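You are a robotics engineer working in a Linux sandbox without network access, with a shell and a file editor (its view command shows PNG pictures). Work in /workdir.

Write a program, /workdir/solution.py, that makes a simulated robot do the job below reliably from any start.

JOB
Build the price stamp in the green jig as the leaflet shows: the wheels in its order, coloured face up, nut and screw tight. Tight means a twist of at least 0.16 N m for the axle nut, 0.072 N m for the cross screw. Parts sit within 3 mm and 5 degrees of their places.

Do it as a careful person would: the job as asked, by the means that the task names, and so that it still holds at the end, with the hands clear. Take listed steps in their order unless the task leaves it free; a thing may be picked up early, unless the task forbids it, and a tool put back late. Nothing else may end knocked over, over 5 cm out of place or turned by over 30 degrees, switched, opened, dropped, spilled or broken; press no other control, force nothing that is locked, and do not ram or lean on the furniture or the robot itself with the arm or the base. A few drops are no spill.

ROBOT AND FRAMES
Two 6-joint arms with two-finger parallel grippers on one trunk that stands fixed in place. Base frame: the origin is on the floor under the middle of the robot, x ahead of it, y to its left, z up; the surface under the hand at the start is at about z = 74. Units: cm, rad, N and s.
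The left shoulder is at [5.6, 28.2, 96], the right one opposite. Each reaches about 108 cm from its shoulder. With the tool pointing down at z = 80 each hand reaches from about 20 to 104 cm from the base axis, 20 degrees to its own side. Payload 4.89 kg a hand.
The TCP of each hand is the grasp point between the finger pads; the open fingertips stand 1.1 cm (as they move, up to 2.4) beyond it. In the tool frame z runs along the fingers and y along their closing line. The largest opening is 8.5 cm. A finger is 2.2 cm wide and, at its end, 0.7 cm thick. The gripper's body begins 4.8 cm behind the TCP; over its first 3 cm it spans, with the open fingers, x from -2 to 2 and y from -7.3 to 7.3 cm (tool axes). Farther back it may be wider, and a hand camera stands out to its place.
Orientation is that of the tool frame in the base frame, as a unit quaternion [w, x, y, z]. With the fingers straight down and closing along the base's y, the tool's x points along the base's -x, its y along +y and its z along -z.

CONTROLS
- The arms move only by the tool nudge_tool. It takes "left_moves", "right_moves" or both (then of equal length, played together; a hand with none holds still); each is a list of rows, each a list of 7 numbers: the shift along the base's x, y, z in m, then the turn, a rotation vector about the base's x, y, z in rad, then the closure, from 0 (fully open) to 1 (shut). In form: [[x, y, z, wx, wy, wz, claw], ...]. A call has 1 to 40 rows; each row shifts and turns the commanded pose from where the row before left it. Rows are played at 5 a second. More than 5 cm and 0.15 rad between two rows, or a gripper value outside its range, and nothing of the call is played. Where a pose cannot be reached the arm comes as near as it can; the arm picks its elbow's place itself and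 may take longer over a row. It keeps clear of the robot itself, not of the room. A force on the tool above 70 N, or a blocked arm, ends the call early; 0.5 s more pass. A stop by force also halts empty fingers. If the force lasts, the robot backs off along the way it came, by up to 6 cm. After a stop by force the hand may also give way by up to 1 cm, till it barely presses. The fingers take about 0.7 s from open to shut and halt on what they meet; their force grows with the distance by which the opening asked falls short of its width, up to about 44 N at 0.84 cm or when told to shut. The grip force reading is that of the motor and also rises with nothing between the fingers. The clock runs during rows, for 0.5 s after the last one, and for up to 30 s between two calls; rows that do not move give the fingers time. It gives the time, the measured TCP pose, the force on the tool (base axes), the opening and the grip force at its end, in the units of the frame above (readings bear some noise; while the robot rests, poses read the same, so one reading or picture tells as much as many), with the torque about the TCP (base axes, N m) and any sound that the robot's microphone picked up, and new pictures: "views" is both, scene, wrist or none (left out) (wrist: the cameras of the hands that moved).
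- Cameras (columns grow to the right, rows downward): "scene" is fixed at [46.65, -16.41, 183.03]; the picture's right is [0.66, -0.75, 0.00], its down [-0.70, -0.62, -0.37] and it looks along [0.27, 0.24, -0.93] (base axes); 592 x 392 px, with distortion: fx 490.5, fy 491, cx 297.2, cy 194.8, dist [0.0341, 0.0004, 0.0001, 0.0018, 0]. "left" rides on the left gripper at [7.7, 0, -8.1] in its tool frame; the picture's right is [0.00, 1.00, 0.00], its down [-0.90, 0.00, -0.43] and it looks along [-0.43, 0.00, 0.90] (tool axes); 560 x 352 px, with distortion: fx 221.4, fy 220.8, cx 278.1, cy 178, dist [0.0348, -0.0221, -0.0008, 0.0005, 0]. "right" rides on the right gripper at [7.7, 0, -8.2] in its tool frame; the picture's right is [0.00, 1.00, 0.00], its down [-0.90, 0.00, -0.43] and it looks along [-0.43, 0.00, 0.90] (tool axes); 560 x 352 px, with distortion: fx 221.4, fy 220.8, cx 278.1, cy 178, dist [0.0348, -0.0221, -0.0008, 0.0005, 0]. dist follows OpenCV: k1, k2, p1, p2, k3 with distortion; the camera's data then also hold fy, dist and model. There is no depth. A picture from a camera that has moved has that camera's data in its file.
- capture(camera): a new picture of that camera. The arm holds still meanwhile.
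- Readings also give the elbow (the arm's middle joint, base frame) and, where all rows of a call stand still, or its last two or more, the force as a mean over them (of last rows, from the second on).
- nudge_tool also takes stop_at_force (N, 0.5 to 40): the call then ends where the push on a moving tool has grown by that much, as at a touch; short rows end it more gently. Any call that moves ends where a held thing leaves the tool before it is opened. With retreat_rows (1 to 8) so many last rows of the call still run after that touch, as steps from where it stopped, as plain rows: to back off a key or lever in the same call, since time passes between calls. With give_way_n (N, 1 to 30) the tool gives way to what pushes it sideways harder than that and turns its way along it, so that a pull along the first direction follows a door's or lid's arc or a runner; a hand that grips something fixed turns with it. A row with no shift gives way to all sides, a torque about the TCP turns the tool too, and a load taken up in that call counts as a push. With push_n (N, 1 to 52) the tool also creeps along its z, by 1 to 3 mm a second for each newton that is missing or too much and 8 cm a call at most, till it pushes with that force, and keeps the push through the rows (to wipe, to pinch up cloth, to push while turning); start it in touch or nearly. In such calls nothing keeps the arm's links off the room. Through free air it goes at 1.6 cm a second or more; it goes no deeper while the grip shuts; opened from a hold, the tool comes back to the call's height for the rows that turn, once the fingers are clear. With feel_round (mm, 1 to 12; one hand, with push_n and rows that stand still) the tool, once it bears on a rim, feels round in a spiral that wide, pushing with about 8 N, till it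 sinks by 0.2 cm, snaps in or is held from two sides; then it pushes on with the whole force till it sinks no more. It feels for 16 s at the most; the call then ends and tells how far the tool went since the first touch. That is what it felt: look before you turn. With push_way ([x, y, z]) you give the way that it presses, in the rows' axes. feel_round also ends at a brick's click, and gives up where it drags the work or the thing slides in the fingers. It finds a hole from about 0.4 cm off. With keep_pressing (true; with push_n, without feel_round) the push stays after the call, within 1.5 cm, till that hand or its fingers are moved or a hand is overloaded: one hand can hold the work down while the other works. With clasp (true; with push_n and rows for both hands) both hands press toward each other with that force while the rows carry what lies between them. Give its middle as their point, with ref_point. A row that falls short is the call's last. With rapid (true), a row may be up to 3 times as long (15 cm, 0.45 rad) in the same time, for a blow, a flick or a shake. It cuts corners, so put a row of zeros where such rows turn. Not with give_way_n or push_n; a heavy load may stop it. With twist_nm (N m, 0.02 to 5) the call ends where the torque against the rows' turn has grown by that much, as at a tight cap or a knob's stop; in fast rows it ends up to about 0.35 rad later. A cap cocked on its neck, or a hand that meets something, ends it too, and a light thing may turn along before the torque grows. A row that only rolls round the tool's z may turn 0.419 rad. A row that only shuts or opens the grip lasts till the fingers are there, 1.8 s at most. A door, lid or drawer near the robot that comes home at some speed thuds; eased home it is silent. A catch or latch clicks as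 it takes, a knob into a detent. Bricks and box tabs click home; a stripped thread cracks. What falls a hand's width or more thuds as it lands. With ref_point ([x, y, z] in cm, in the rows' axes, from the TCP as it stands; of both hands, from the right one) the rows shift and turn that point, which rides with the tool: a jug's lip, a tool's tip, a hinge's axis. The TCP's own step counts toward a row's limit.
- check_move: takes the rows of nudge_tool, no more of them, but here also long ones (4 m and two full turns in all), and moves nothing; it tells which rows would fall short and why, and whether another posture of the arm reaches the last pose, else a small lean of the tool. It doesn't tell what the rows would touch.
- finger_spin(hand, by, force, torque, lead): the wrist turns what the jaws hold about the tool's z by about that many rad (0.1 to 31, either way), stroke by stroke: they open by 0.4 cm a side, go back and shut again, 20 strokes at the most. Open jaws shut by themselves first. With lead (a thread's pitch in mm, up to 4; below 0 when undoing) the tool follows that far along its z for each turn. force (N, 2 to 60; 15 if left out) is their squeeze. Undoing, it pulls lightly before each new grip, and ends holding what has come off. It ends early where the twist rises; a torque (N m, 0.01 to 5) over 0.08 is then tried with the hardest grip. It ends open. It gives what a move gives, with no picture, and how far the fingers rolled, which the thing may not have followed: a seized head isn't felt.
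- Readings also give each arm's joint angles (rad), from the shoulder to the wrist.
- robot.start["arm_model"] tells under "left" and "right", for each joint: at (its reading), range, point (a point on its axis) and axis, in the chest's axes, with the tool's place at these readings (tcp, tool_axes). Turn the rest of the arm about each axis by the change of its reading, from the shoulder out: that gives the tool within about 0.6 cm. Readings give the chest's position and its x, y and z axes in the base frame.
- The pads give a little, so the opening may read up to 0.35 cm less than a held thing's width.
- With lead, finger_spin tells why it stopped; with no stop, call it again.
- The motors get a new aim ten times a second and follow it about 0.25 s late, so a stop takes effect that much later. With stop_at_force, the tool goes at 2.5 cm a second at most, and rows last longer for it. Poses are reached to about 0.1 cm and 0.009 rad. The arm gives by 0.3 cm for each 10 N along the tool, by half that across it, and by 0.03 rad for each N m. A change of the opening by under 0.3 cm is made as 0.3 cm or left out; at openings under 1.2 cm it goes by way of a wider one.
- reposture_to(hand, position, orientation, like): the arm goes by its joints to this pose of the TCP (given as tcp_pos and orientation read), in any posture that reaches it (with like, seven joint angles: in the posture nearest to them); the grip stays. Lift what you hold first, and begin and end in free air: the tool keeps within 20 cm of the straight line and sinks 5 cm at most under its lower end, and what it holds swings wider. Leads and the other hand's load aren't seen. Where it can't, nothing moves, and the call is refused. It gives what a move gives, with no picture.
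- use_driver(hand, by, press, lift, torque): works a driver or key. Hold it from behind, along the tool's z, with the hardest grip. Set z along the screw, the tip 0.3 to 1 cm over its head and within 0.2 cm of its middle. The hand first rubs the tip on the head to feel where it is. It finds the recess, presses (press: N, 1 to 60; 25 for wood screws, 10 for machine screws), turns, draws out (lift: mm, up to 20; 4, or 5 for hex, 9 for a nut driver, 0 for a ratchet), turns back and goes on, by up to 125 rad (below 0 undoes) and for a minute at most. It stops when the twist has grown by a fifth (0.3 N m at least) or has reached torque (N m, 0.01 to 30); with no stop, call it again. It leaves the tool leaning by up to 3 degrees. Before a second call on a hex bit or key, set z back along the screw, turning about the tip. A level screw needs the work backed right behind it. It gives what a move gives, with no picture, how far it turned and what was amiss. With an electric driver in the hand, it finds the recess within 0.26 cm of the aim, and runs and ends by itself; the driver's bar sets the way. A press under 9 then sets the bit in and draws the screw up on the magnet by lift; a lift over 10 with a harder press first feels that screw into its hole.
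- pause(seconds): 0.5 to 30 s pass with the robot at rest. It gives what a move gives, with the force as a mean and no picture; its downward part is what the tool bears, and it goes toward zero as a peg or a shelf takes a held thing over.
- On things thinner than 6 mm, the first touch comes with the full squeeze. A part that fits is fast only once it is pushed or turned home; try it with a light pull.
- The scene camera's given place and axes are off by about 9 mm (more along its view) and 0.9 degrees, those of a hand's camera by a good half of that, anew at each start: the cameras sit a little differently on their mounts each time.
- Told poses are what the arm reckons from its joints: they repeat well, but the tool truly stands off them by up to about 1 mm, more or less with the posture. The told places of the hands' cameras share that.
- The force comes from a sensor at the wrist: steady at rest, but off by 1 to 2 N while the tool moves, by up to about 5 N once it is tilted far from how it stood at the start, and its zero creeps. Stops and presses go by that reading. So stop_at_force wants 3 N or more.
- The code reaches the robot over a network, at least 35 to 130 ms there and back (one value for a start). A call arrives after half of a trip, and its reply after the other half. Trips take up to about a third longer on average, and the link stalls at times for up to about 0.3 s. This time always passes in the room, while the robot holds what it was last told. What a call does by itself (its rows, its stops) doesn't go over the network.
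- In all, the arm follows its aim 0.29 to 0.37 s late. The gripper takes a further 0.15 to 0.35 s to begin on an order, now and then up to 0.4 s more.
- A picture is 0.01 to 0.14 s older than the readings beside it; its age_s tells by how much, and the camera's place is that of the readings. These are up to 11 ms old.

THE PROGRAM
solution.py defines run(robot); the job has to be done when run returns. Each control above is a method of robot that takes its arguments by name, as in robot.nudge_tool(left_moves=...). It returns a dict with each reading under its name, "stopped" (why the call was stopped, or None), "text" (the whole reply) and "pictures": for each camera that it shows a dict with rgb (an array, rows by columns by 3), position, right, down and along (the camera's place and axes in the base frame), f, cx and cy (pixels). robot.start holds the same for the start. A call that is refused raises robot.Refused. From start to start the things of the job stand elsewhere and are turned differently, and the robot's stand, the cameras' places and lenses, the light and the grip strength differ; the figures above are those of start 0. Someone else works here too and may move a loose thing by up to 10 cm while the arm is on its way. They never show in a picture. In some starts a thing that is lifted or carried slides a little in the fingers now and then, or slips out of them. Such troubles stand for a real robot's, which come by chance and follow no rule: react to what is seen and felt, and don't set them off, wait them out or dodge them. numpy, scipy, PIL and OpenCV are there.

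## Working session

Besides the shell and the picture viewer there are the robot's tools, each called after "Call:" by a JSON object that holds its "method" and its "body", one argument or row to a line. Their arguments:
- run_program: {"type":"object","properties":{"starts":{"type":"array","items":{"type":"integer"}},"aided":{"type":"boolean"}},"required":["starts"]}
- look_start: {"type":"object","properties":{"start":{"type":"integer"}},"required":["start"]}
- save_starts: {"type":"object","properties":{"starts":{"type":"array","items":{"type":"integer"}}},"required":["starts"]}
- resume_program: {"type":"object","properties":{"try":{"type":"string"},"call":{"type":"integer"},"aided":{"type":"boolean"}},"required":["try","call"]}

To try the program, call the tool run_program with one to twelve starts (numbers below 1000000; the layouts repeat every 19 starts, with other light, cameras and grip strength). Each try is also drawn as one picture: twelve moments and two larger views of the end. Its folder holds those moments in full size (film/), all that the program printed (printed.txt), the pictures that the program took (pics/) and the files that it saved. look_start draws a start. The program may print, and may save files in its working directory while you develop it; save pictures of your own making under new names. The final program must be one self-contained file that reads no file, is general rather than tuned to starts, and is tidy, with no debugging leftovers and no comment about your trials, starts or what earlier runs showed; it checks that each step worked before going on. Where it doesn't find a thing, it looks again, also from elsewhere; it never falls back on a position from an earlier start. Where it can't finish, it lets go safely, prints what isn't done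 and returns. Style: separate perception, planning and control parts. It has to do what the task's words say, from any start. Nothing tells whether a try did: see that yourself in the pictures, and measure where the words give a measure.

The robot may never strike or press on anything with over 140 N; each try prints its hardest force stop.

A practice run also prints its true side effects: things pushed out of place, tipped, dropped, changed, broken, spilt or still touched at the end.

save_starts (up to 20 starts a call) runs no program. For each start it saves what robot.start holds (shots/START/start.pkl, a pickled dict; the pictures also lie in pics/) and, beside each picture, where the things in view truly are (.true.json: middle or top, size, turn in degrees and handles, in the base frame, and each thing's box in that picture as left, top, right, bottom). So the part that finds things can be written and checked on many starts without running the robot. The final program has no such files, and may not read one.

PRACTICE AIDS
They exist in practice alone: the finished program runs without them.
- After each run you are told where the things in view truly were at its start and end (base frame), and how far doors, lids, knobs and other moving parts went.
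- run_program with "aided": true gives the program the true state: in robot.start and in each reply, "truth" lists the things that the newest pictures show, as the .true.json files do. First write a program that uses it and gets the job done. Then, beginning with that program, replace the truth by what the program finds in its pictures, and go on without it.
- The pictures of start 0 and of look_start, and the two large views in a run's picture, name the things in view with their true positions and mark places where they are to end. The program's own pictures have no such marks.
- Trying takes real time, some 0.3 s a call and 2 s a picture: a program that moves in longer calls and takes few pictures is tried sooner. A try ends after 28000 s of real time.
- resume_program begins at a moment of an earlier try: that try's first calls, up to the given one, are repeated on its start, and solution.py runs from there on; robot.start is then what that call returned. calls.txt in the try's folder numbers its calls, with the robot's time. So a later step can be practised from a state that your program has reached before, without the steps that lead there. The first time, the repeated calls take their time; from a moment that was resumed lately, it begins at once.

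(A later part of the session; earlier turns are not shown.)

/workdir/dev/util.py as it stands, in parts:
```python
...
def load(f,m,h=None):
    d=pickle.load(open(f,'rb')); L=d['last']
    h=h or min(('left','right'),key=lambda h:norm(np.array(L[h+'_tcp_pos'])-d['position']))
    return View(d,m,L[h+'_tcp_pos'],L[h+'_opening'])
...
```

View /workdir/tmp/a.png

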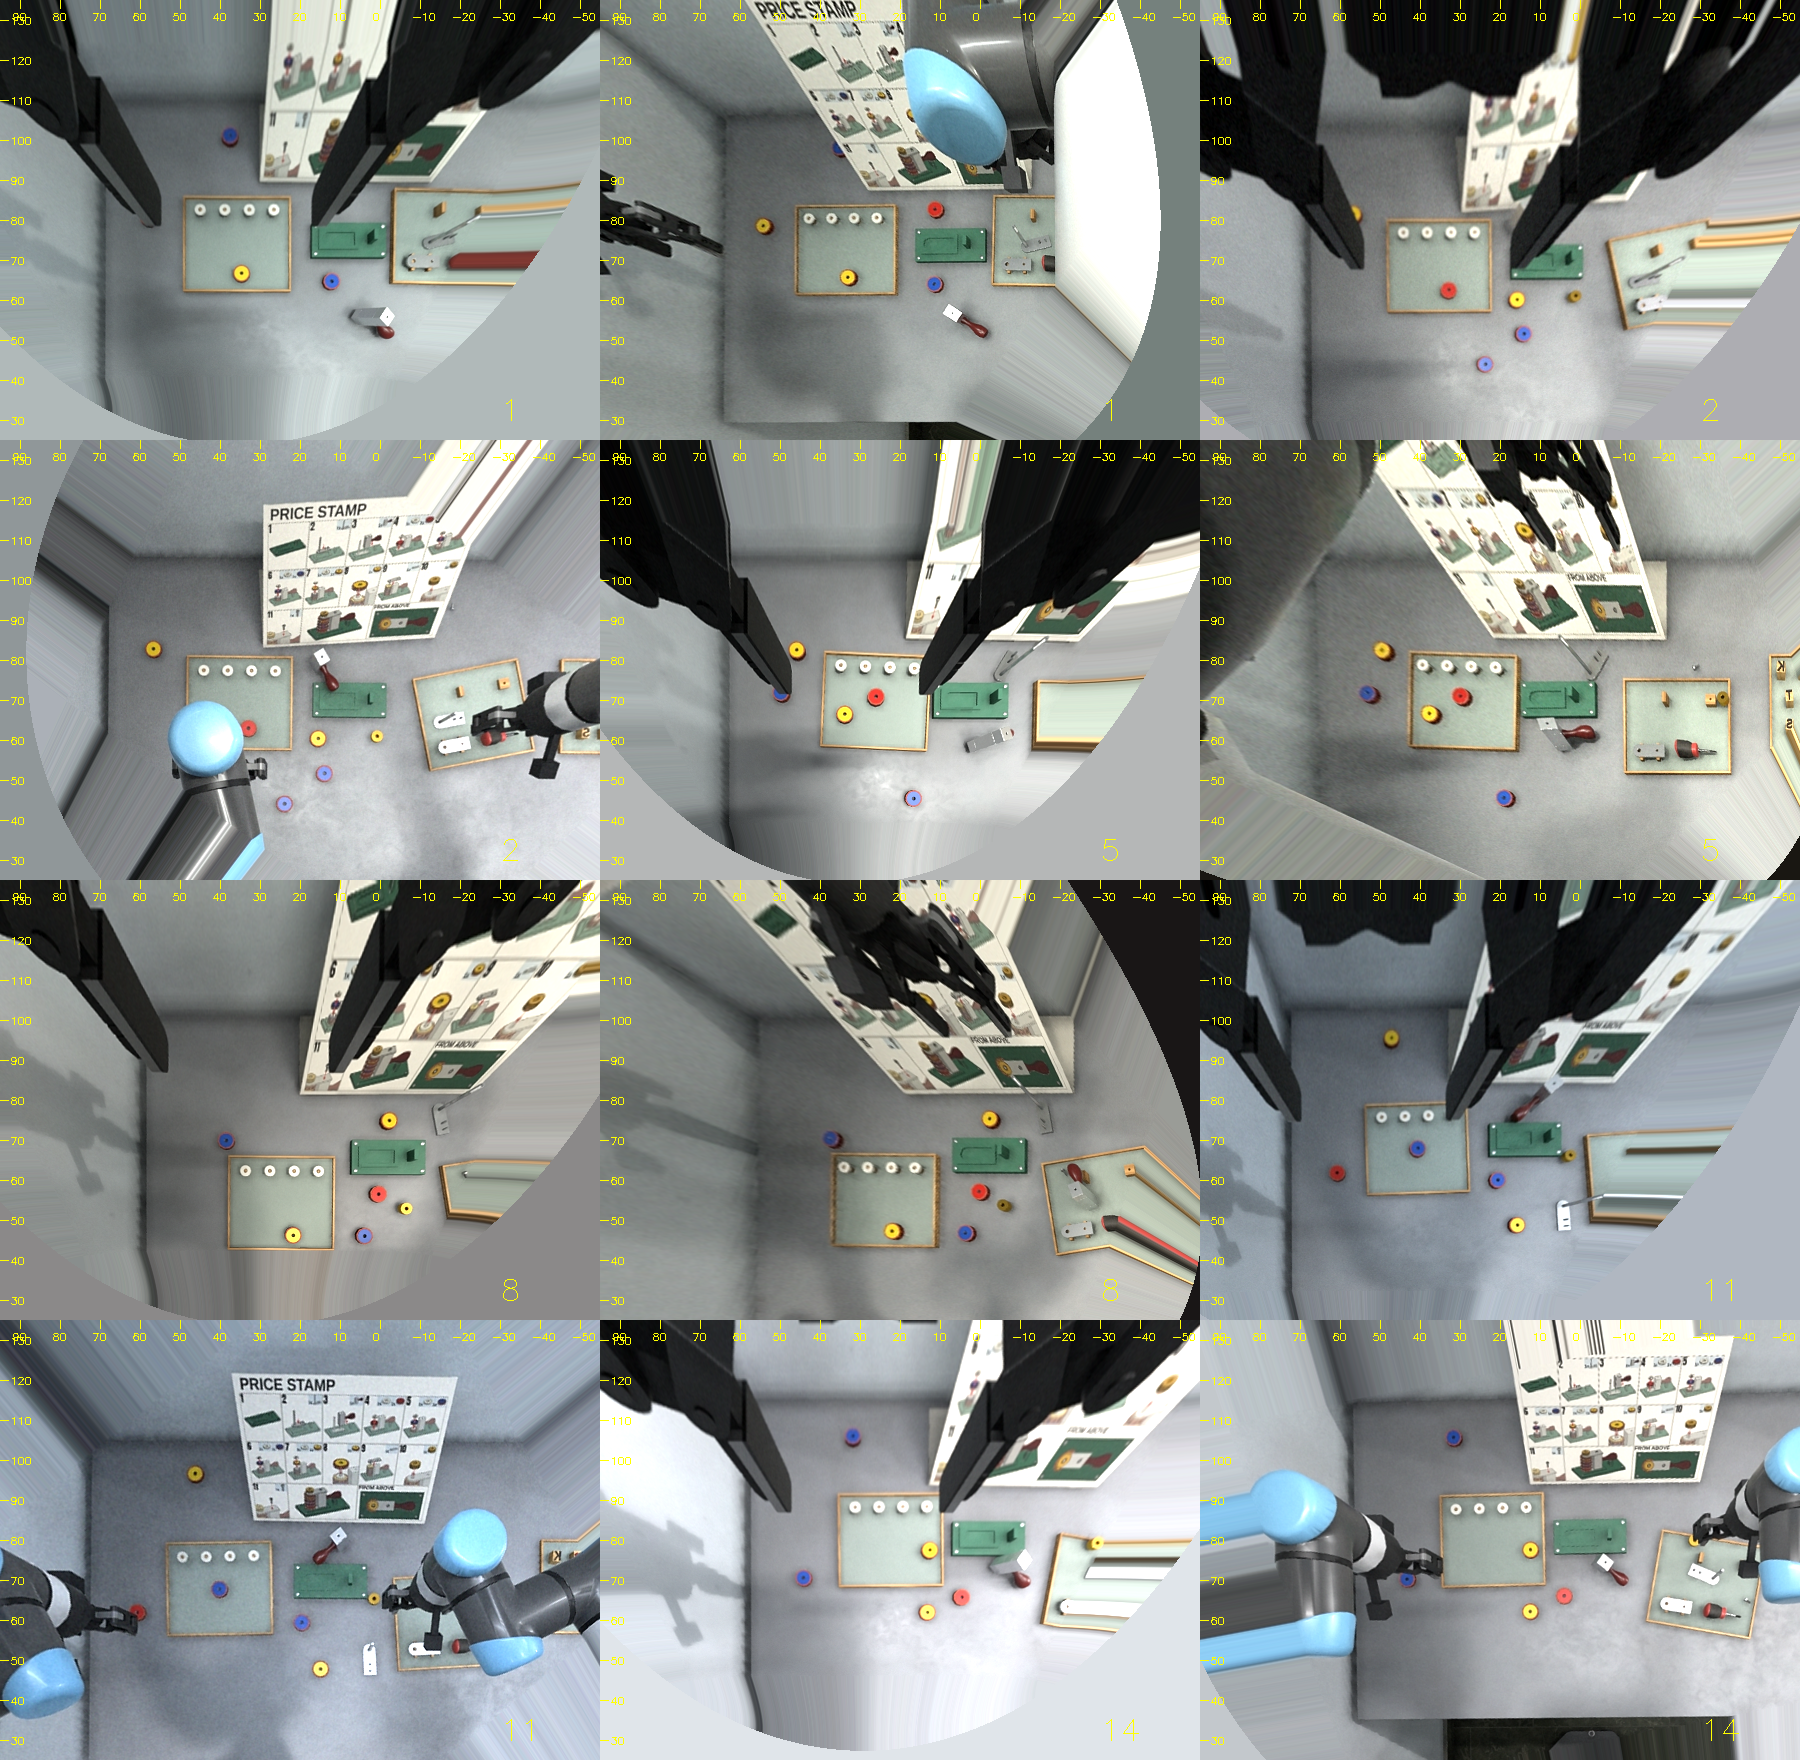

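```bash
cd /workdir; ls; ls dev tmp runs; wc -l dev/* tmp/*.py solution.py
```

```text
dev
pics
runs
shots
solution.py
start0
tmp
dev:
explib.py
p0_geometry.py
p1_camera.py
p2_solids.py
util.py
view.py

runs:
002_start0
003_start0
004_start0
005_start0
005_start19

tmp:
_all.py
a.png
b.png
m0.pkl
m0.png
m1.png
m2.png
m5.pkl
m6.pkl
meas.py
t1.py
t2.py
t3.py
t4.py
t5.py
t6.py
t7.py
t8.py
   33 dev/explib.py
   76 dev/p0_geometry.py
   71 dev/p1_camera.py
  115 dev/p2_solids.py
   27 dev/util.py
   17 dev/view.py
  262 tmp/_all.py
   52 tmp/meas.py
   38 tmp/t1.py
   15 tmp/t2.py
   42 tmp/t3.py
   15 tmp/t4.py
    8 tmp/t5.py
   28 tmp/t6.py
   36 tmp/t7.py
   17 tmp/t8.py
   44 solution.py
  896 total
```

```bash
cd /workdir; cat dev/p0_geometry.py dev/p1_camera.py dev/p2_solids.py
```

```text
import itertools
import math

import cv2
import numpy as np
from scipy import ndimage
from scipy.spatial.transform import Rotation

# ======================================================================================
# Geometry (cm, rad; poses are 4x4 matrices)
# ======================================================================================

EX, EY, EZ = np.eye(3)
DOWN = np.diag([-1.0, 1.0, -1.0])
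rad = math.radians


def rot(vector):
    return cv2.Rodrigues(np.asarray(vector, float))[0]


def rotvec(matrix):
    return Rotation.from_matrix(matrix).as_rotvec()


def pose(position=(0, 0, 0), rotation=np.eye(3)):
    out = np.eye(4)
    out[:3, :3], out[:3, 3] = rotation, position
    return out


def inverse(frame):
    return pose(-frame[:3, :3].T @ frame[:3, 3], frame[:3, :3].T)


def apply(frame, points):
    return np.asarray(points, float) @ frame[:3, :3].T + frame[:3, 3]


def shifted(frame, shift):
    """The frame moved along the base's axes."""
    return pose(frame[:3, 3] + shift, frame[:3, :3])


def stepped(frame, step):
    """The frame moved and turned in its own axes by [x, y, z, wx, wy, wz]."""
    return frame @ pose(step[:3], rot(step[3:]))


def level_pose(position, yaw=0.0):
    return pose(position, rot(EZ * yaw))


def yaw_of(frame):
    return math.atan2(frame[1, 0], frame[0, 0])


def lean_of(frame):
    return math.acos(min(1.0, frame[2, 2]))


def wrap(angle):
    return (angle + math.pi) % (2 * math.pi) - math.pi


def norm(vector):
    return float(np.linalg.norm(vector))


def unit(vectors):
    return vectors / np.maximum(np.linalg.norm(vectors, axis=-1, keepdims=True), 1e-9)


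def tool_axes(heading=0.0, tilt=0.0):
    """Fingers down, the camera behind them; tilt swings the fingertips toward the heading."""
    return rot(EZ * heading) @ rot(EY * -tilt) @ DOWN


# ======================================================================================
# Perception: cameras
# ======================================================================================

class Mount:
    """Where a hand's camera sits on its tool: as told, and as calibrated."""

    def __init__(self, tool, picture):
        axes = tool[:3, :3].T @ camera_axes(picture)
        self.told = pose(tool[:3, :3].T @ (picture["position"] - tool[:3, 3]), axes)
        self.true = self.told.copy()


def camera_axes(picture):
    u, _, vt = np.linalg.svd(np.column_stack([picture[k] for k in ("right", "down", "along")]))
    return u @ vt


class View:
    """A picture with its lens and the pose of the tool that carried the camera."""

    def __init__(self, picture, mount, tcp, opening):
        self.rgb = np.asarray(picture["rgb"], np.float32)
        self.mount, self.opening = mount, opening
        self.tool = pose(tcp, camera_axes(picture) @ mount.told[:3, :3].T)
        self.focal = np.array([picture["f"], picture.get("fy", picture["f"])], float)
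        self.centre = np.array([picture["cx"], picture["cy"]], float)
        self.dist = np.array(picture.get("dist", np.zeros(5)), float)
        self.size = np.array(self.rgb.shape[1::-1])

    @property
    def camera(self):
        return self.tool @ self.mount.true

    @property
    def eye(self):
        return self.camera[:3, 3]

    def project(self, points):
        """Pixels of base-frame points; far outside the picture for those out of sight."""
        local = apply(inverse(self.camera), points)
        depth = np.maximum(local[..., 2], 1e-3)
        x, y = local[..., 0] / depth, local[..., 1] / depth
        r2 = x * x + y * y
        k1, k2, p1, p2, k3 = self.dist
        gain = 1 + r2 * (k1 + r2 * (k2 + r2 * k3))
        bent = np.stack([x * gain + 2 * p1 * x * y + p2 * (r2 + 2 * x * x),
                         y * gain + p1 * (r2 + 2 * y * y) + 2 * p2 * x * y], -1)
        limit = 1.3 * np.sum((self.size / 2 / self.focal) ** 2)
        return np.where((r2 < limit)[..., None], bent * self.focal + self.centre, -1000.0)

    def rays(self, pixels):
        pixels = np.asarray(pixels, float)
        lens = np.array([[self.focal[0], 0, self.centre[0]], [0, self.focal[1], self.centre[1]], [0, 0, 1]])
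        flat = cv2.undistortPointsIter(pixels.reshape(-1, 1, 2), lens, self.dist, None, None,
                                       (cv2.TERM_CRITERIA_COUNT, 20, 0)).reshape(pixels.shape)
        return unit(np.concatenate([flat, np.ones_like(flat[..., :1])], -1) @ self.camera[:3, :3].T)

    def on_plane(self, pixels, height):
        rays = self.rays(pixels)
        return self.eye + rays * ((height - self.eye[2]) / np.minimum(rays[..., 2], -1e-3))[..., None]


def sample(image, pixels, method=cv2.INTER_LINEAR):
    """The image's values at an array of pixels."""
    flat = pixels.reshape(-1, 2).astype(np.float32)
    rows = np.concatenate([flat, np.zeros((-len(flat) % 512, 2), np.float32)]).reshape(-1, 512, 2)
    values = cv2.remap(image, rows, None, method, borderMode=cv2.BORDER_REPLICATE)
    return values.reshape(-1, *image.shape[2:])[:len(flat)].reshape(pixels.shape[:-1] + image.shape[2:])


# ======================================================================================
# Perception: solid models and their outlines
# ======================================================================================

def circle(radius, x=0.0, y=0.0, sides=24):
    angles = np.arange(sides) * 2 * math.pi / sides
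    return np.column_stack([x + radius * np.cos(angles), y + radius * np.sin(angles)])


def rectangle(x0, x1, y0, y1):
    return np.array([[x0, y0], [x1, y0], [x1, y1], [x0, y1]], float)


def tongue(radius, length):
    """A half disc round the origin, drawn out along x to a square end."""
    angles = np.linspace(math.pi / 2, 3 * math.pi / 2, 13)
    arc = radius * np.column_stack([np.cos(angles), np.sin(angles)])
    return np.vstack([arc, [[length, -radius], [length, radius]]])


def at_height(outline, z):
    return np.column_stack([outline, np.full(len(outline), z)])


class Lines:
    """Straight pieces, each between two faces, cut into evenly spread sample points."""

    def __init__(self, starts, ends, normals_a, normals_b, crease, spacing):
        counts = np.maximum(1, np.round(np.linalg.norm(ends - starts, axis=1) / spacing)).astype(int)
        index = np.repeat(np.arange(len(starts)), counts)
        share = np.concatenate([(np.arange(n) + 0.5) / n for n in counts])[:, None]
        self.points = starts[index] * (1 - share) + ends[index] * share
        self.tangents = unit(ends - starts)[index]
        self.normals_a, self.normals_b, self.crease = normals_a[index], normals_b[index], crease[index]

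    def drawn(self, eye):
        """Which samples lie on a silhouette or on a sharp edge that faces the eye."""
        sight = eye - self.points
        a, b = (np.sum(sight * normals, 1) > 0 for normals in (self.normals_a, self.normals_b))
        return (a != b) | (a & b & self.crease)


class Solid:
    """A convex body between two counter-clockwise rings of corners, the upper one last."""

    def __init__(self, lower, upper, rims=(True, True), spacing=0.2):
        self.corners = np.vstack([lower, upper])
        count = len(lower)
        next_lower, next_upper = np.roll(lower, -1, 0), np.roll(upper, -1, 0)
        sides = unit(np.cross(next_lower - lower, upper - lower))
        up = unit(np.cross(lower - lower.mean(0), next_lower - lower.mean(0)).sum(0))
        self.normals = np.vstack([sides, -up, up])
        self.offsets = np.sum(self.normals * np.vstack([lower, lower[0], upper[0]]), 1)
        before = np.roll(sides, 1, 0)
        pieces = [(lower, upper, before, sides, np.sum(before * sides, 1) < 0.7)]
        for shown, ring, after, cap in zip(rims, (lower, upper), (next_lower, next_upper), (-up, up)):
            if shown:
                pieces.append((ring, after, sides, np.tile(cap, (count, 1)), np.ones(count, bool)))
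        self.lines = Lines(*(np.concatenate(column) for column in zip(*pieces)), spacing)

    def depth(self, points):
        """How far points lie inside (negative outside)."""
        return (self.offsets - points @ self.normals.T).min(-1)

    def hides(self, eye, points, margin=-0.02):
        """Whether the sight line to each point passes through the body grown by the margin."""
        room = self.offsets + margin - self.normals @ eye
        rate = (points - eye) @ self.normals.T
        with np.errstate(divide="ignore", invalid="ignore"):
            cut = room / rate
        enter = np.where(rate < 0, cut, 0).max(1)
        leave = np.where(rate > 0, cut, 1).min(1)
        return enter < np.minimum(leave, 1)


def prism(outline, z0, z1, **options):
    return Solid(at_height(outline, z0), at_height(outline, z1), **options)


def turned(profile, frame=np.eye(4), sides=24, spacing=0.2):
    """A lathed body round the frame's z, from its (height, radius) pairs."""
    rings = [apply(frame, at_height(circle(radius, sides=sides), z)) for z, radius in profile]
    last = len(rings) - 2
    return [Solid(rings[i], rings[i + 1], (i == 0, i == last), spacing) for i in range(last + 1)]


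def marking(outline, z, spacing=0.2):
    """A closed line on a face that looks up: a hole's rim, or a print's border."""
    ring = at_height(outline, z)
    ups = np.tile(EZ, (len(ring), 1))
    return Lines(ring, np.roll(ring, -1, 0), ups, ups, np.ones(len(ring), bool), spacing)


class Shape:
    """A thing's model: convex bodies, and lines on them."""

    def __init__(self, solids, markings=()):
        self.solids = list(solids)
        self.lines = [solid.lines for solid in self.solids] + list(markings)
        self.points = np.vstack([lines.points for lines in self.lines])
        self.tangents = np.vstack([lines.tangents for lines in self.lines])
        self.corners = np.vstack([solid.corners for solid in self.solids])

    def depth(self, points):
        return np.max([solid.depth(points) for solid in self.solids], 0)

    def hides(self, eye, points, margin=-0.02):
        return np.any([solid.hides(eye, points, margin) for solid in self.solids], 0)

    def outline(self, eye):
        """The indices of the sample points that an eye in the shape's frame sees as edges."""
        index = np.flatnonzero(np.concatenate([lines.drawn(eye) for lines in self.lines]))
        return index[~self.hides(eye, self.points[index])]
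```

```bash
cd /workdir; cat dev/util.py dev/view.py dev/explib.py tmp/meas.py
```

```text
import pickle,glob,sys,os,json
_src=''.join(open(f).read() for f in sorted(glob.glob('/workdir/dev/p[0-9]*_*.py')))
open('/workdir/tmp/_all.py','w').write(_src)
exec(compile(_src,'/workdir/tmp/_all.py','exec'))
np.set_printoptions(precision=3,suppress=True,linewidth=170)
def qpose(r,h):
    q=r[h+'_orientation']; return pose(r[h+'_tcp_pos'],Rotation.from_quat([q[1],q[2],q[3],q[0]]).as_matrix())
def mounts(start):
    s=pickle.load(open(f'/workdir/shots/{start}/start.pkl','rb'))
    return {h:Mount(qpose(s,h),s['pictures'][h]) for h in ('left','right')}
def load(f,m,h=None):
    d=pickle.load(open(f,'rb')); L=d['last']
    h=h or min(('left','right'),key=lambda h:norm(np.array(L[h+'_tcp_pos'])-d['position']))
    return View(d,m,L[h+'_tcp_pos'],L[h+'_opening'])
def grid(ims,cols,out):
    H=max(i.shape[0] for i in ims);W=max(i.shape[1] for i in ims)
    ims=[np.clip(i,0,255).astype(np.uint8) for i in ims]
    ims=[np.dstack([i]*3) if i.ndim==2 else i for i in ims]
    ims=[cv2.copyMakeBorder(i,0,H-i.shape[0],0,W-i.shape[1],0) for i in ims]
    while len(ims)%cols: ims.append(ims[0]*0)
    cv2.imwrite(out,np.vstack([np.hstack(ims[i:i+cols]) for i in range(0,len(ims),cols)])[:,:,::-1])
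def ortho(v,F,xr,yr,res,ticks=True):
    "plane z=0 of frame F; x to the right, y up"
    xs=np.arange(xr[0],xr[1],res); ys=np.arange(yr[1],yr[0],-res)
    X,Y=np.meshgrid(xs,ys)
    im=sample(v.rgb,v.project(apply(F,np.stack([X,Y,0*X],-1))),cv2.INTER_CUBIC)
    return im
import sys,pickle,cv2,numpy as np
# view.py out scale cols rot files...
out,sc,cols,rot=sys.argv[1],float(sys.argv[2]),int(sys.argv[3]),int(sys.argv[4])
ims=[]
for f in sys.argv[5:]:
    crop=None
    if ':' in f: f,c=f.split(':'); crop=[int(v) for v in c.split(',')]
    im=pickle.load(open(f,'rb'))['rgb'][:,:,::-1] if f.endswith('.pkl') else cv2.imread(f)
    if crop: im=im[crop[1]:crop[3],crop[0]:crop[2]]
    if rot: im=im[::-1,::-1]
    im=cv2.resize(np.ascontiguousarray(im),None,fx=sc,fy=sc,interpolation=cv2.INTER_CUBIC)
    cv2.putText(im,f.split('/')[-1],(4,14),0,.5,(0,255,255),1)
    ims.append(im)
H=max(i.shape[0] for i in ims);W=max(i.shape[1] for i in ims)
ims=[cv2.copyMakeBorder(i,0,H-i.shape[0],0,W-i.shape[1],0) for i in ims]
while len(ims)%cols: ims.append(ims[0]*0)
cv2.imwrite(out,np.vstack([np.hstack(ims[i:i+cols]) for i in range(0,len(ims),cols)]))
import numpy as np, cv2, pickle, time
from scipy.spatial.transform import Rotation as Rot
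def qmat(q): return Rot.from_quat([q[1],q[2],q[3],q[0]]).as_matrix()
DOWN=np.diag([-1.,1,-1])
def Rz(a): return Rot.from_rotvec([0,0,np.radians(a)]).as_matrix()
def Ry(a): return Rot.from_rotvec([0,np.radians(a),0]).as_matrix()
def Rx(a): return Rot.from_rotvec([np.radians(a),0,0]).as_matrix()
class X:
    def __init__(s,robot):
        s.r=robot; s.last=robot.start; s.cl={'left':0,'right':0}; s.n=0
    def pose(s,h): return np.array(s.last[h+'_tcp_pos']),qmat(s.last[h+'_orientation'])
    def nudge(s,h,rows,**kw):
        s.last=s.r.nudge_tool(**{h+'_moves':[[float(v) for v in r] for r in rows]},**kw); return s.last
    def go(s,h,p,R=None,cl=None,step=4.,**kw):
        p0,R0=s.pose(h)
        if R is None: R=R0
        if cl is not None: s.cl[h]=cl
        d=np.array(p)-p0; w=Rot.from_matrix(R@R0.T).as_rotvec()
        n=int(max(1,np.ceil(np.linalg.norm(d)/step),np.ceil(np.linalg.norm(w)/0.14)))
        r=s.nudge(h,[list(d/n/100)+list(w/n)+[s.cl[h]]]*n,**kw)
        p1,R1=s.pose(h)
        print('go',h,np.round(p,2),'err',np.round(p1-p,3),np.round(Rot.from_matrix(R1@R.T).as_rotvec(),4),'t',r['t'],'stop',r['stopped'],'F',r[h+'_wrist_force'],'op',r[h+'_opening'])
        return r
    def snap(s,cam,name):
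        r=s.r.capture(camera=cam)
        d=dict(r['pictures'][cam]); d['read']={k:v for k,v in r.items() if k!='pictures'}; d['last']={k:v for k,v in s.last.items() if k!='pictures'}
        pickle.dump(d,open(name+'.pkl','wb'))
        return r
    def look(s,h,target,dist,R,name):
        "camera's axis through target"
        c=np.array([7.7,0,-8.1]); a=np.array([-.43,0,.903])
        p=np.array(target)-R@(c+a*dist)
        s.go(h,p,R); return s.snap(h,name)
exec(open('/workdir/dev/util.py').read())
def edge_search(v,P,T,reach):
    uv=v.project(P); t=unit(v.project(P+.02*T)-uv); n=np.stack([-t[:,1],t[:,0]],1)
    s=np.arange(-reach-1,reach+1.01,.25)
    prof=sum(sample(v.rgb,uv[:,None]+s[None,:,None]*n[:,None]+k*t[:,None],cv2.INTER_CUBIC) for k in(-1,0,1))/3
    g=np.linalg.norm(prof[:,4:]-prof[:,:-4],axis=2); s=s[2:-2]
    peak=(g[:,1:-1]>=g[:,:-2])&(g[:,1:-1]>g[:,2:])
    sc=np.where(peak,np.minimum(g[:,1:-1],25)*np.exp(-.5*(s[1:-1]/(reach*.6))**2),0)
    i=sc.argmax(1)+1; r=np.arange(len(P))
    a,b,c=g[r,i-1],g[r,i],g[r,i+1]
    off=s[i]+.25*np.clip(.5*(a-c)/np.minimum(a-2*b+c,-1e-6),-1,1)
    ok=(sc.max(1)>0)&(uv>3).all(1)&(uv<v.size-4).all(1)
    return uv+n*off[:,None],n,np.where(ok,np.clip((b-3)/10,0,1),0)
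def fit(build,x0,F,views,free=(0,1,5),mount=False,reaches=(4,3,2,2,1.5,1.5,1.5,1.5),names=None):
    x=np.array(x0,float)+np.random.RandomState(0).rand(len(x0))*.003; m=views[0].mount
    for reach in reaches:
        sh=build(*x); D=[]
        for k in range(len(x)):
            for e in (1e-4,-1e-4):
                y=x.copy(); y[k]+=e; p=build(*y).points
                if len(p)==len(sh.points): break
            D.append((p-sh.points)/e)
        JJ=[];rr=[];ww=[]
        for v in views:
            idx=sh.outline(apply(inverse(F),v.eye)); Pl=sh.points[idx]; P=apply(F,Pl)
            tg,n,w=edge_search(v,P,sh.tangents[idx]@F[:3,:3].T,reach)
            uv=v.project(P); r=((tg-uv)*n).sum(1); J=[]
            for k in free:
                J.append(((v.project(apply(stepped(F,np.eye(6)[k]*1e-4),Pl))-uv)*n).sum(1)/1e-4)
            for d in D: J.append(((v.project(apply(F,Pl+d[idx]*1e-4))-uv)*n).sum(1)/1e-4)
            if mount:
                t0=m.true
                for k in range(6):
                    m.true=stepped(t0,np.eye(6)[k]*1e-4); J.append(((v.project(P)-uv)*n).sum(1)/1e-4)
                m.true=t0
            JJ.append(np.array(J).T);rr.append(r);ww.append(w)
        J=np.vstack(JJ);r=np.concatenate(rr);w0=np.concatenate(ww); d=np.zeros(J.shape[1])
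        for _ in range(5):
            w=w0/(1+((r-J@d)/(reach*.25))**2)
            d=np.linalg.solve(J.T@(J*w[:,None])+np.eye(J.shape[1])*5,J.T@(w*r))
        st=np.zeros(6); st[list(free)]=d[:len(free)]; F=stepped(F,st); x+=d[len(free):len(free)+len(x)]
        if mount: m.true=stepped(m.true,d[-6:])
    print('pose',F[:3,3],'yaw %.2f lean %.2f'%(np.degrees(yaw_of(F)),np.degrees(lean_of(F))),'rms %.3f'%np.sqrt((w*r*r).sum()/w.sum()), dict(zip(build.__code__.co_varnames,np.round(x,3).tolist())))
    if mount: d=inverse(m.told)@m.true; print('  mount',d[:3,3],np.degrees(rotvec(d[:3,:3])))
    return F,x
def overlay(v,sh,F,size=440):
    idx=sh.outline(apply(inverse(F),v.eye)); uv=v.project(apply(F,sh.points[idx]))
    c=(uv.min(0)+uv.max(0))/2; h=(uv.max(0)-uv.min(0)).max()/2+8; k=size/2/h
    im=cv2.warpAffine(v.rgb*1.4,np.array([[k,0,size/2-k*c[0]],[0,k,size/2-k*c[1]]]),(size,size),flags=cv2.INTER_CUBIC)
    im=np.clip(im,0,255).astype(np.uint8)
    for p in (uv-c)*k+size/2: cv2.circle(im,tuple(np.round(p).astype(int).tolist()),1,(255,0,255),-1)
    return im[::-1,::-1]
```

View /workdir/start0/pics/000_scene.png

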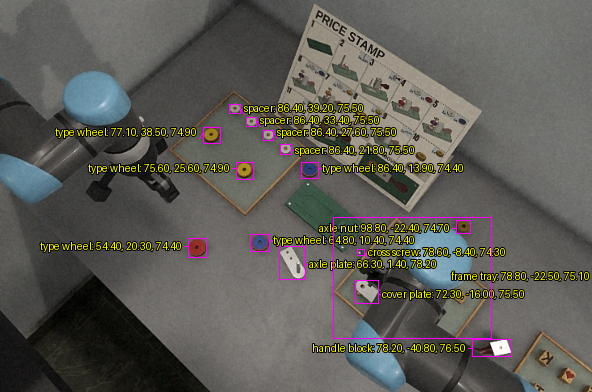

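```bash
cd /workdir; cat shots/0/pics/*scene*.true.json | python3 -c "
import json,sys
d=json.load(sys.stdin)
print(type(d))
for t in (d if isinstance(d,list) else d.get('things',d)): print(t)
"; python3 -c "
import pickle
s=pickle.load(open('shots/0/start.pkl','rb'))
print(s.keys()); import pprint; pprint.pprint(s['arm_model'],width=200)
print(s['text'])
"; ls runs/005_start0 runs/003_start0 runs/002_start0
```

```text
<class 'dict'>
{'name': 'axle plate', 'centre': [66.3, 1.4, 78.2], 'size': [7.6, 3.0, 8.5], 'yaw': 71.0, 'tilt': 0, 'foot_top_z': [74.0, 82.5], 'box': [279, 246, 305, 279]}
{'name': 'handle block', 'centre': [78.2, -40.8, 76.5], 'size': [9.5, 2.8, 6.2], 'yaw': 143.0, 'tilt': 18, 'foot_top_z': [72.1, 80.9], 'box': [472, 339, 511, 356]}
{'name': 'cover plate', 'centre': [72.3, -16.0, 75.5], 'size': [7.6, 3.0, 0.4], 'yaw': -90.0, 'tilt': 0, 'foot_top_z': [75.3, 75.7], 'box': [355, 280, 378, 303]}
{'name': 'type wheel', 'centre': [54.4, 20.3, 74.4], 'size': [4.1, 3.9, 0.9], 'yaw': -22.0, 'tilt': 0, 'foot_top_z': [74.0, 74.9], 'box': [188, 238, 206, 257]}
{'name': 'spacer', 'centre': [86.4, 39.2, 75.5], 'size': [2.6, 2.6, 0.4], 'yaw': -90.0, 'tilt': 0, 'foot_top_z': [75.3, 75.7], 'box': [229, 104, 240, 113]}
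{'name': 'type wheel', 'centre': [86.4, 13.9, 74.4], 'size': [4.1, 3.9, 0.9], 'yaw': -33.0, 'tilt': 0, 'foot_top_z': [74.0, 74.9], 'box': [301, 162, 318, 178]}
{'name': 'spacer', 'centre': [86.4, 33.4, 75.5], 'size': [2.6, 2.6, 0.4], 'yaw': -90.0, 'tilt': 0, 'foot_top_z': [75.3, 75.7], 'box': [246, 117, 256, 126]}
{'name': 'type wheel', 'centre': [64.8, 10.4, 74.4], 'size': [4.1, 3.9, 0.9], 'yaw': -62.0, 'tilt': 0, 'foot_top_z': [74.0, 74.9], 'box': [250, 234, 269, 251]}
{'name': 'spacer', 'centre': [86.4, 27.6, 75.5], 'size': [2.6, 2.6, 0.4], 'yaw': -90.0, 'tilt': 0, 'foot_top_z': [75.3, 75.7], 'box': [263, 130, 273, 140]}
{'name': 'type wheel', 'centre': [75.6, 25.6, 74.9], 'size': [4.1, 3.9, 0.9], 'yaw': 166.0, 'tilt': 0, 'foot_top_z': [74.5, 75.4], 'box': [236, 162, 253, 179]}
{'name': 'spacer', 'centre': [86.4, 21.8, 75.5], 'size': [2.6, 2.6, 0.4], 'yaw': -90.0, 'tilt': 0, 'foot_top_z': [75.3, 75.7], 'box': [280, 144, 291, 154]}
{'name': 'type wheel', 'centre': [77.1, 38.5, 74.9], 'size': [4.1, 3.9, 0.9], 'yaw': -127.0, 'tilt': 0, 'foot_top_z': [74.5, 75.4], 'box': [203, 127, 220, 143]}
{'name': 'axle nut', 'centre': [98.8, -22.4, 74.7], 'size': [2.8, 2.8, 1.4], 'yaw': 62.0, 'tilt': 0, 'foot_top_z': [74.0, 75.4], 'box': [456, 220, 470, 233]}
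{'name': 'cross screw', 'centre': [78.6, -8.4, 74.3], 'size': [0.9, 0.9, 1.8], 'yaw': -65.0, 'tilt': 80, 'foot_top_z': [73.6, 75.1], 'box': [357, 249, 364, 255]}
{'name': 'stubby screwdriver', 'centre': [72.3, -27.5, 76.1], 'size': [9.5, 3.6, 3.3], 'yaw': -90.0, 'tilt': 0, 'foot_top_z': [74.5, 77.8], 'handles': [[72.3, -24.9, 76.1]]}
{'name': 'frame tray', 'centre': [78.8, -22.5, 75.1], 'size': [26.0, 23.0, 2.2], 'yaw': -90.0, 'tilt': 0, 'foot_top_z': [74.0, 76.2], 'box': [333, 217, 491, 338]}
dict_keys(['stopped', 'text', 't', 'left_tcp_pos', 'left_orientation', 'left_wrist_force', 'left_torque', 'left_opening', 'left_gripper_force', 'left_joint angles', 'left_elbow', 'right_tcp_pos', 'right_orientation', 'right_wrist_force', 'right_torque', 'right_opening', 'right_gripper_force', 'right_joint angles', 'right_elbow', 'chest position', 'chest axes', 'pictures', 'arm_model'])
{'left': {'at': [0.02827, 0.09407, 0.0, 1.86122, 1.95564, 1.5708, 0.0288],
          'axis': [[0.0, 0.0, -1.0], [0.0283, 0.9996, 0.0], [0.0, 0.0, 0.0], [0.0283, 0.9996, 0.0], [-0.0283, -0.9996, 0.0], [0.9996, -0.0283, 0.0003], [-0.0003, 0.0, 1.0]],
          'point': [[6.0, 42.0, 0.0], [5.61, 28.21, 0.0], [5.61, 28.21, 0.0], [9.97, 41.19, 42.31], [46.3, 40.16, 27.61], [45.94, 27.46, 27.61], [55.93, 27.18, 17.61]],
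          'range': [[-2.96706, 2.96706], [-1.65806, 1.95477], [0.0, 0.0], [0.03491, 2.86234], [-1.15192, 4.76475], [-2.96706, 2.96706], [-3.05433, 3.05433]],
          'slides': [False, False, False, False, False, False, False],
          'tcp': [55.94, 27.18, 3.41],
          'tool_axes': [[-1.0, -0.0005, -0.0003], [-0.0005, 1.0, 0.0], [0.0003, 0.0, -1.0]]},
 'right': {'at': [0.13701, 0.42795, 0.0, 1.44042, 1.86803, 1.57115, 0.13736],
           'axis': [[0.0, 0.0, 1.0], [-0.1366, 0.9906, 0.0], [0.0, 0.0, 0.0], [-0.1366, 0.9906, 0.0], [0.1366, -0.9906, 0.0], [-0.9906, -0.1366, 0.0004], [-0.0003, -0.0003, -1.0]],
           'point': [[6.0, -42.0, 0.0], [4.12, -28.33, 0.0], [4.12, -28.33, 0.0], [23.38, -38.9, 38.67], [60.5, -33.78, 27.17], [58.77, -21.2, 27.17], [68.67, -19.84, 17.17]],
           'range': [[-2.96706, 2.96706], [-1.65806, 1.95477], [0.0, 0.0], [0.03491, 2.86234], [-1.15192, 4.76475], [-2.96706, 2.96706], [-3.05433, 3.05433]],
           'slides': [False, False, False, False, False, False, False],
           'tcp': [68.67, -19.84, 2.96],
           'tool_axes': [[-1.0, 0.0003, 0.0003], [0.0003, 1.0, -0.0003], [-0.0003, -0.0003, -1.0]]}}
t: 0.0
left_tcp_pos: [55.93, 27.18, 99.41]
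left_orientation: [0.0, 0.0, 1.0, 0.0]
left_wrist_force: [0.0, 0.0, 0.0]
left_torque: [0.0, 0.0, 0.0]
left_opening: 8.51
left_gripper_force: 0.0
left_joint angles: [0.028, 0.094, 0.0, 1.861, 1.955, 1.571, 0.028]
left_elbow: [9.99, 41.2, 138.3]
right_tcp_pos: [68.66, -19.85, 98.95]
right_orientation: [0.0, 0.0, 1.0, 0.0]
right_wrist_force: [0.0, 0.0, 0.0]
right_torque: [0.0, 0.0, 0.0]
right_opening: 8.51
right_gripper_force: 0.0
right_joint angles: [0.138, 0.428, 0.0, 1.44, 1.868, 1.571, 0.138]
right_elbow: [23.39, -38.9, 134.69]
chest position: [0.02, -0.01, 95.99]
chest axes: [[1.0, 0.0, 0.0], [0.0, 1.0, 0.0], [0.0, 0.0, 1.0]]
runs/002_start0:
axle0.pkl
axle1.pkl
calls.txt
cover0.pkl
driver0.pkl
film
film.png
handle0.pkl
jig0.pkl
jig1.pkl
leaf0.pkl
leaf1.pkl
leaf2.pkl
leaf3.pkl
leaf4.pkl
leaf5.pkl
nut0.pkl
pics
printed.txt
screw0.pkl
solution.py
spacer0.pkl
spacer1.pkl
stand0.pkl
wheel0.pkl

runs/003_start0:
calls.txt
film
film.png
lj0.pkl
lj1.pkl
lj10.pkl
lj2.pkl
lj3.pkl
lj4.pkl
lj5.pkl
lj6.pkl
lj7.pkl
lj8.pkl
lj9.pkl
ls0.pkl
ls1.pkl
ls2.pkl
ls3.pkl
lw0.pkl
lw1.pkl
lw2.pkl
lw3.pkl
lw4.pkl
lw5.pkl
pics
printed.txt
ra0.pkl
ra1.pkl
ra2.pkl
ra3.pkl
ra4.pkl
ra5.pkl
ra6.pkl
ra7.pkl
rc0.pkl
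rc1.pkl
rc2.pkl
rc3.pkl
rc4.pkl
rc5.pkl
rclosed.pkl
rh0.pkl
rh1.pkl
rh2.pkl
rh3.pkl
rh4.pkl
rh5.pkl
rh6.pkl
rj0.pkl
rj1.pkl
rj10.pkl
rj2.pkl
rj3.pkl
rj4.pkl
rj5.pkl
rj6.pkl
rj7.pkl
rj8.pkl
rj9.pkl
solution.py

runs/005_start0:
calls.txt
film
film.png
lj0.pkl
lj1.pkl
lj10.pkl
lj11.pkl
lj12.pkl
lj13.pkl
lj14.pkl
lj15.pkl
lj16.pkl
lj17.pkl
lj18.pkl
lj2.pkl
lj3.pkl
lj4.pkl
lj5.pkl
lj6.pkl
lj7.pkl
lj8.pkl
lj9.pkl
pics
printed.txt
rj0.pkl
rj1.pkl
rj10.pkl
rj11.pkl
rj12.pkl
rj13.pkl
rj14.pkl
rj15.pkl
rj16.pkl
rj17.pkl
rj18.pkl
rj2.pkl
rj3.pkl
rj4.pkl
rj5.pkl
rj6.pkl
rj7.pkl
rj8.pkl
rj9.pkl
solution.py
start.pkl
```

```bash
cd /workdir; python3 dev/view.py tmp/a.png 1.6 2 1 runs/002_start0/leaf{0,1,2,3}.pkl; python3 dev/view.py tmp/b.png 1.1 3 1 runs/002_start0/{axle0,axle1,cover0,driver0,handle0,jig0,nut0,screw0,spacer0,spacer1,stand0,wheel0}.pkl
```

```text
(no output)
```

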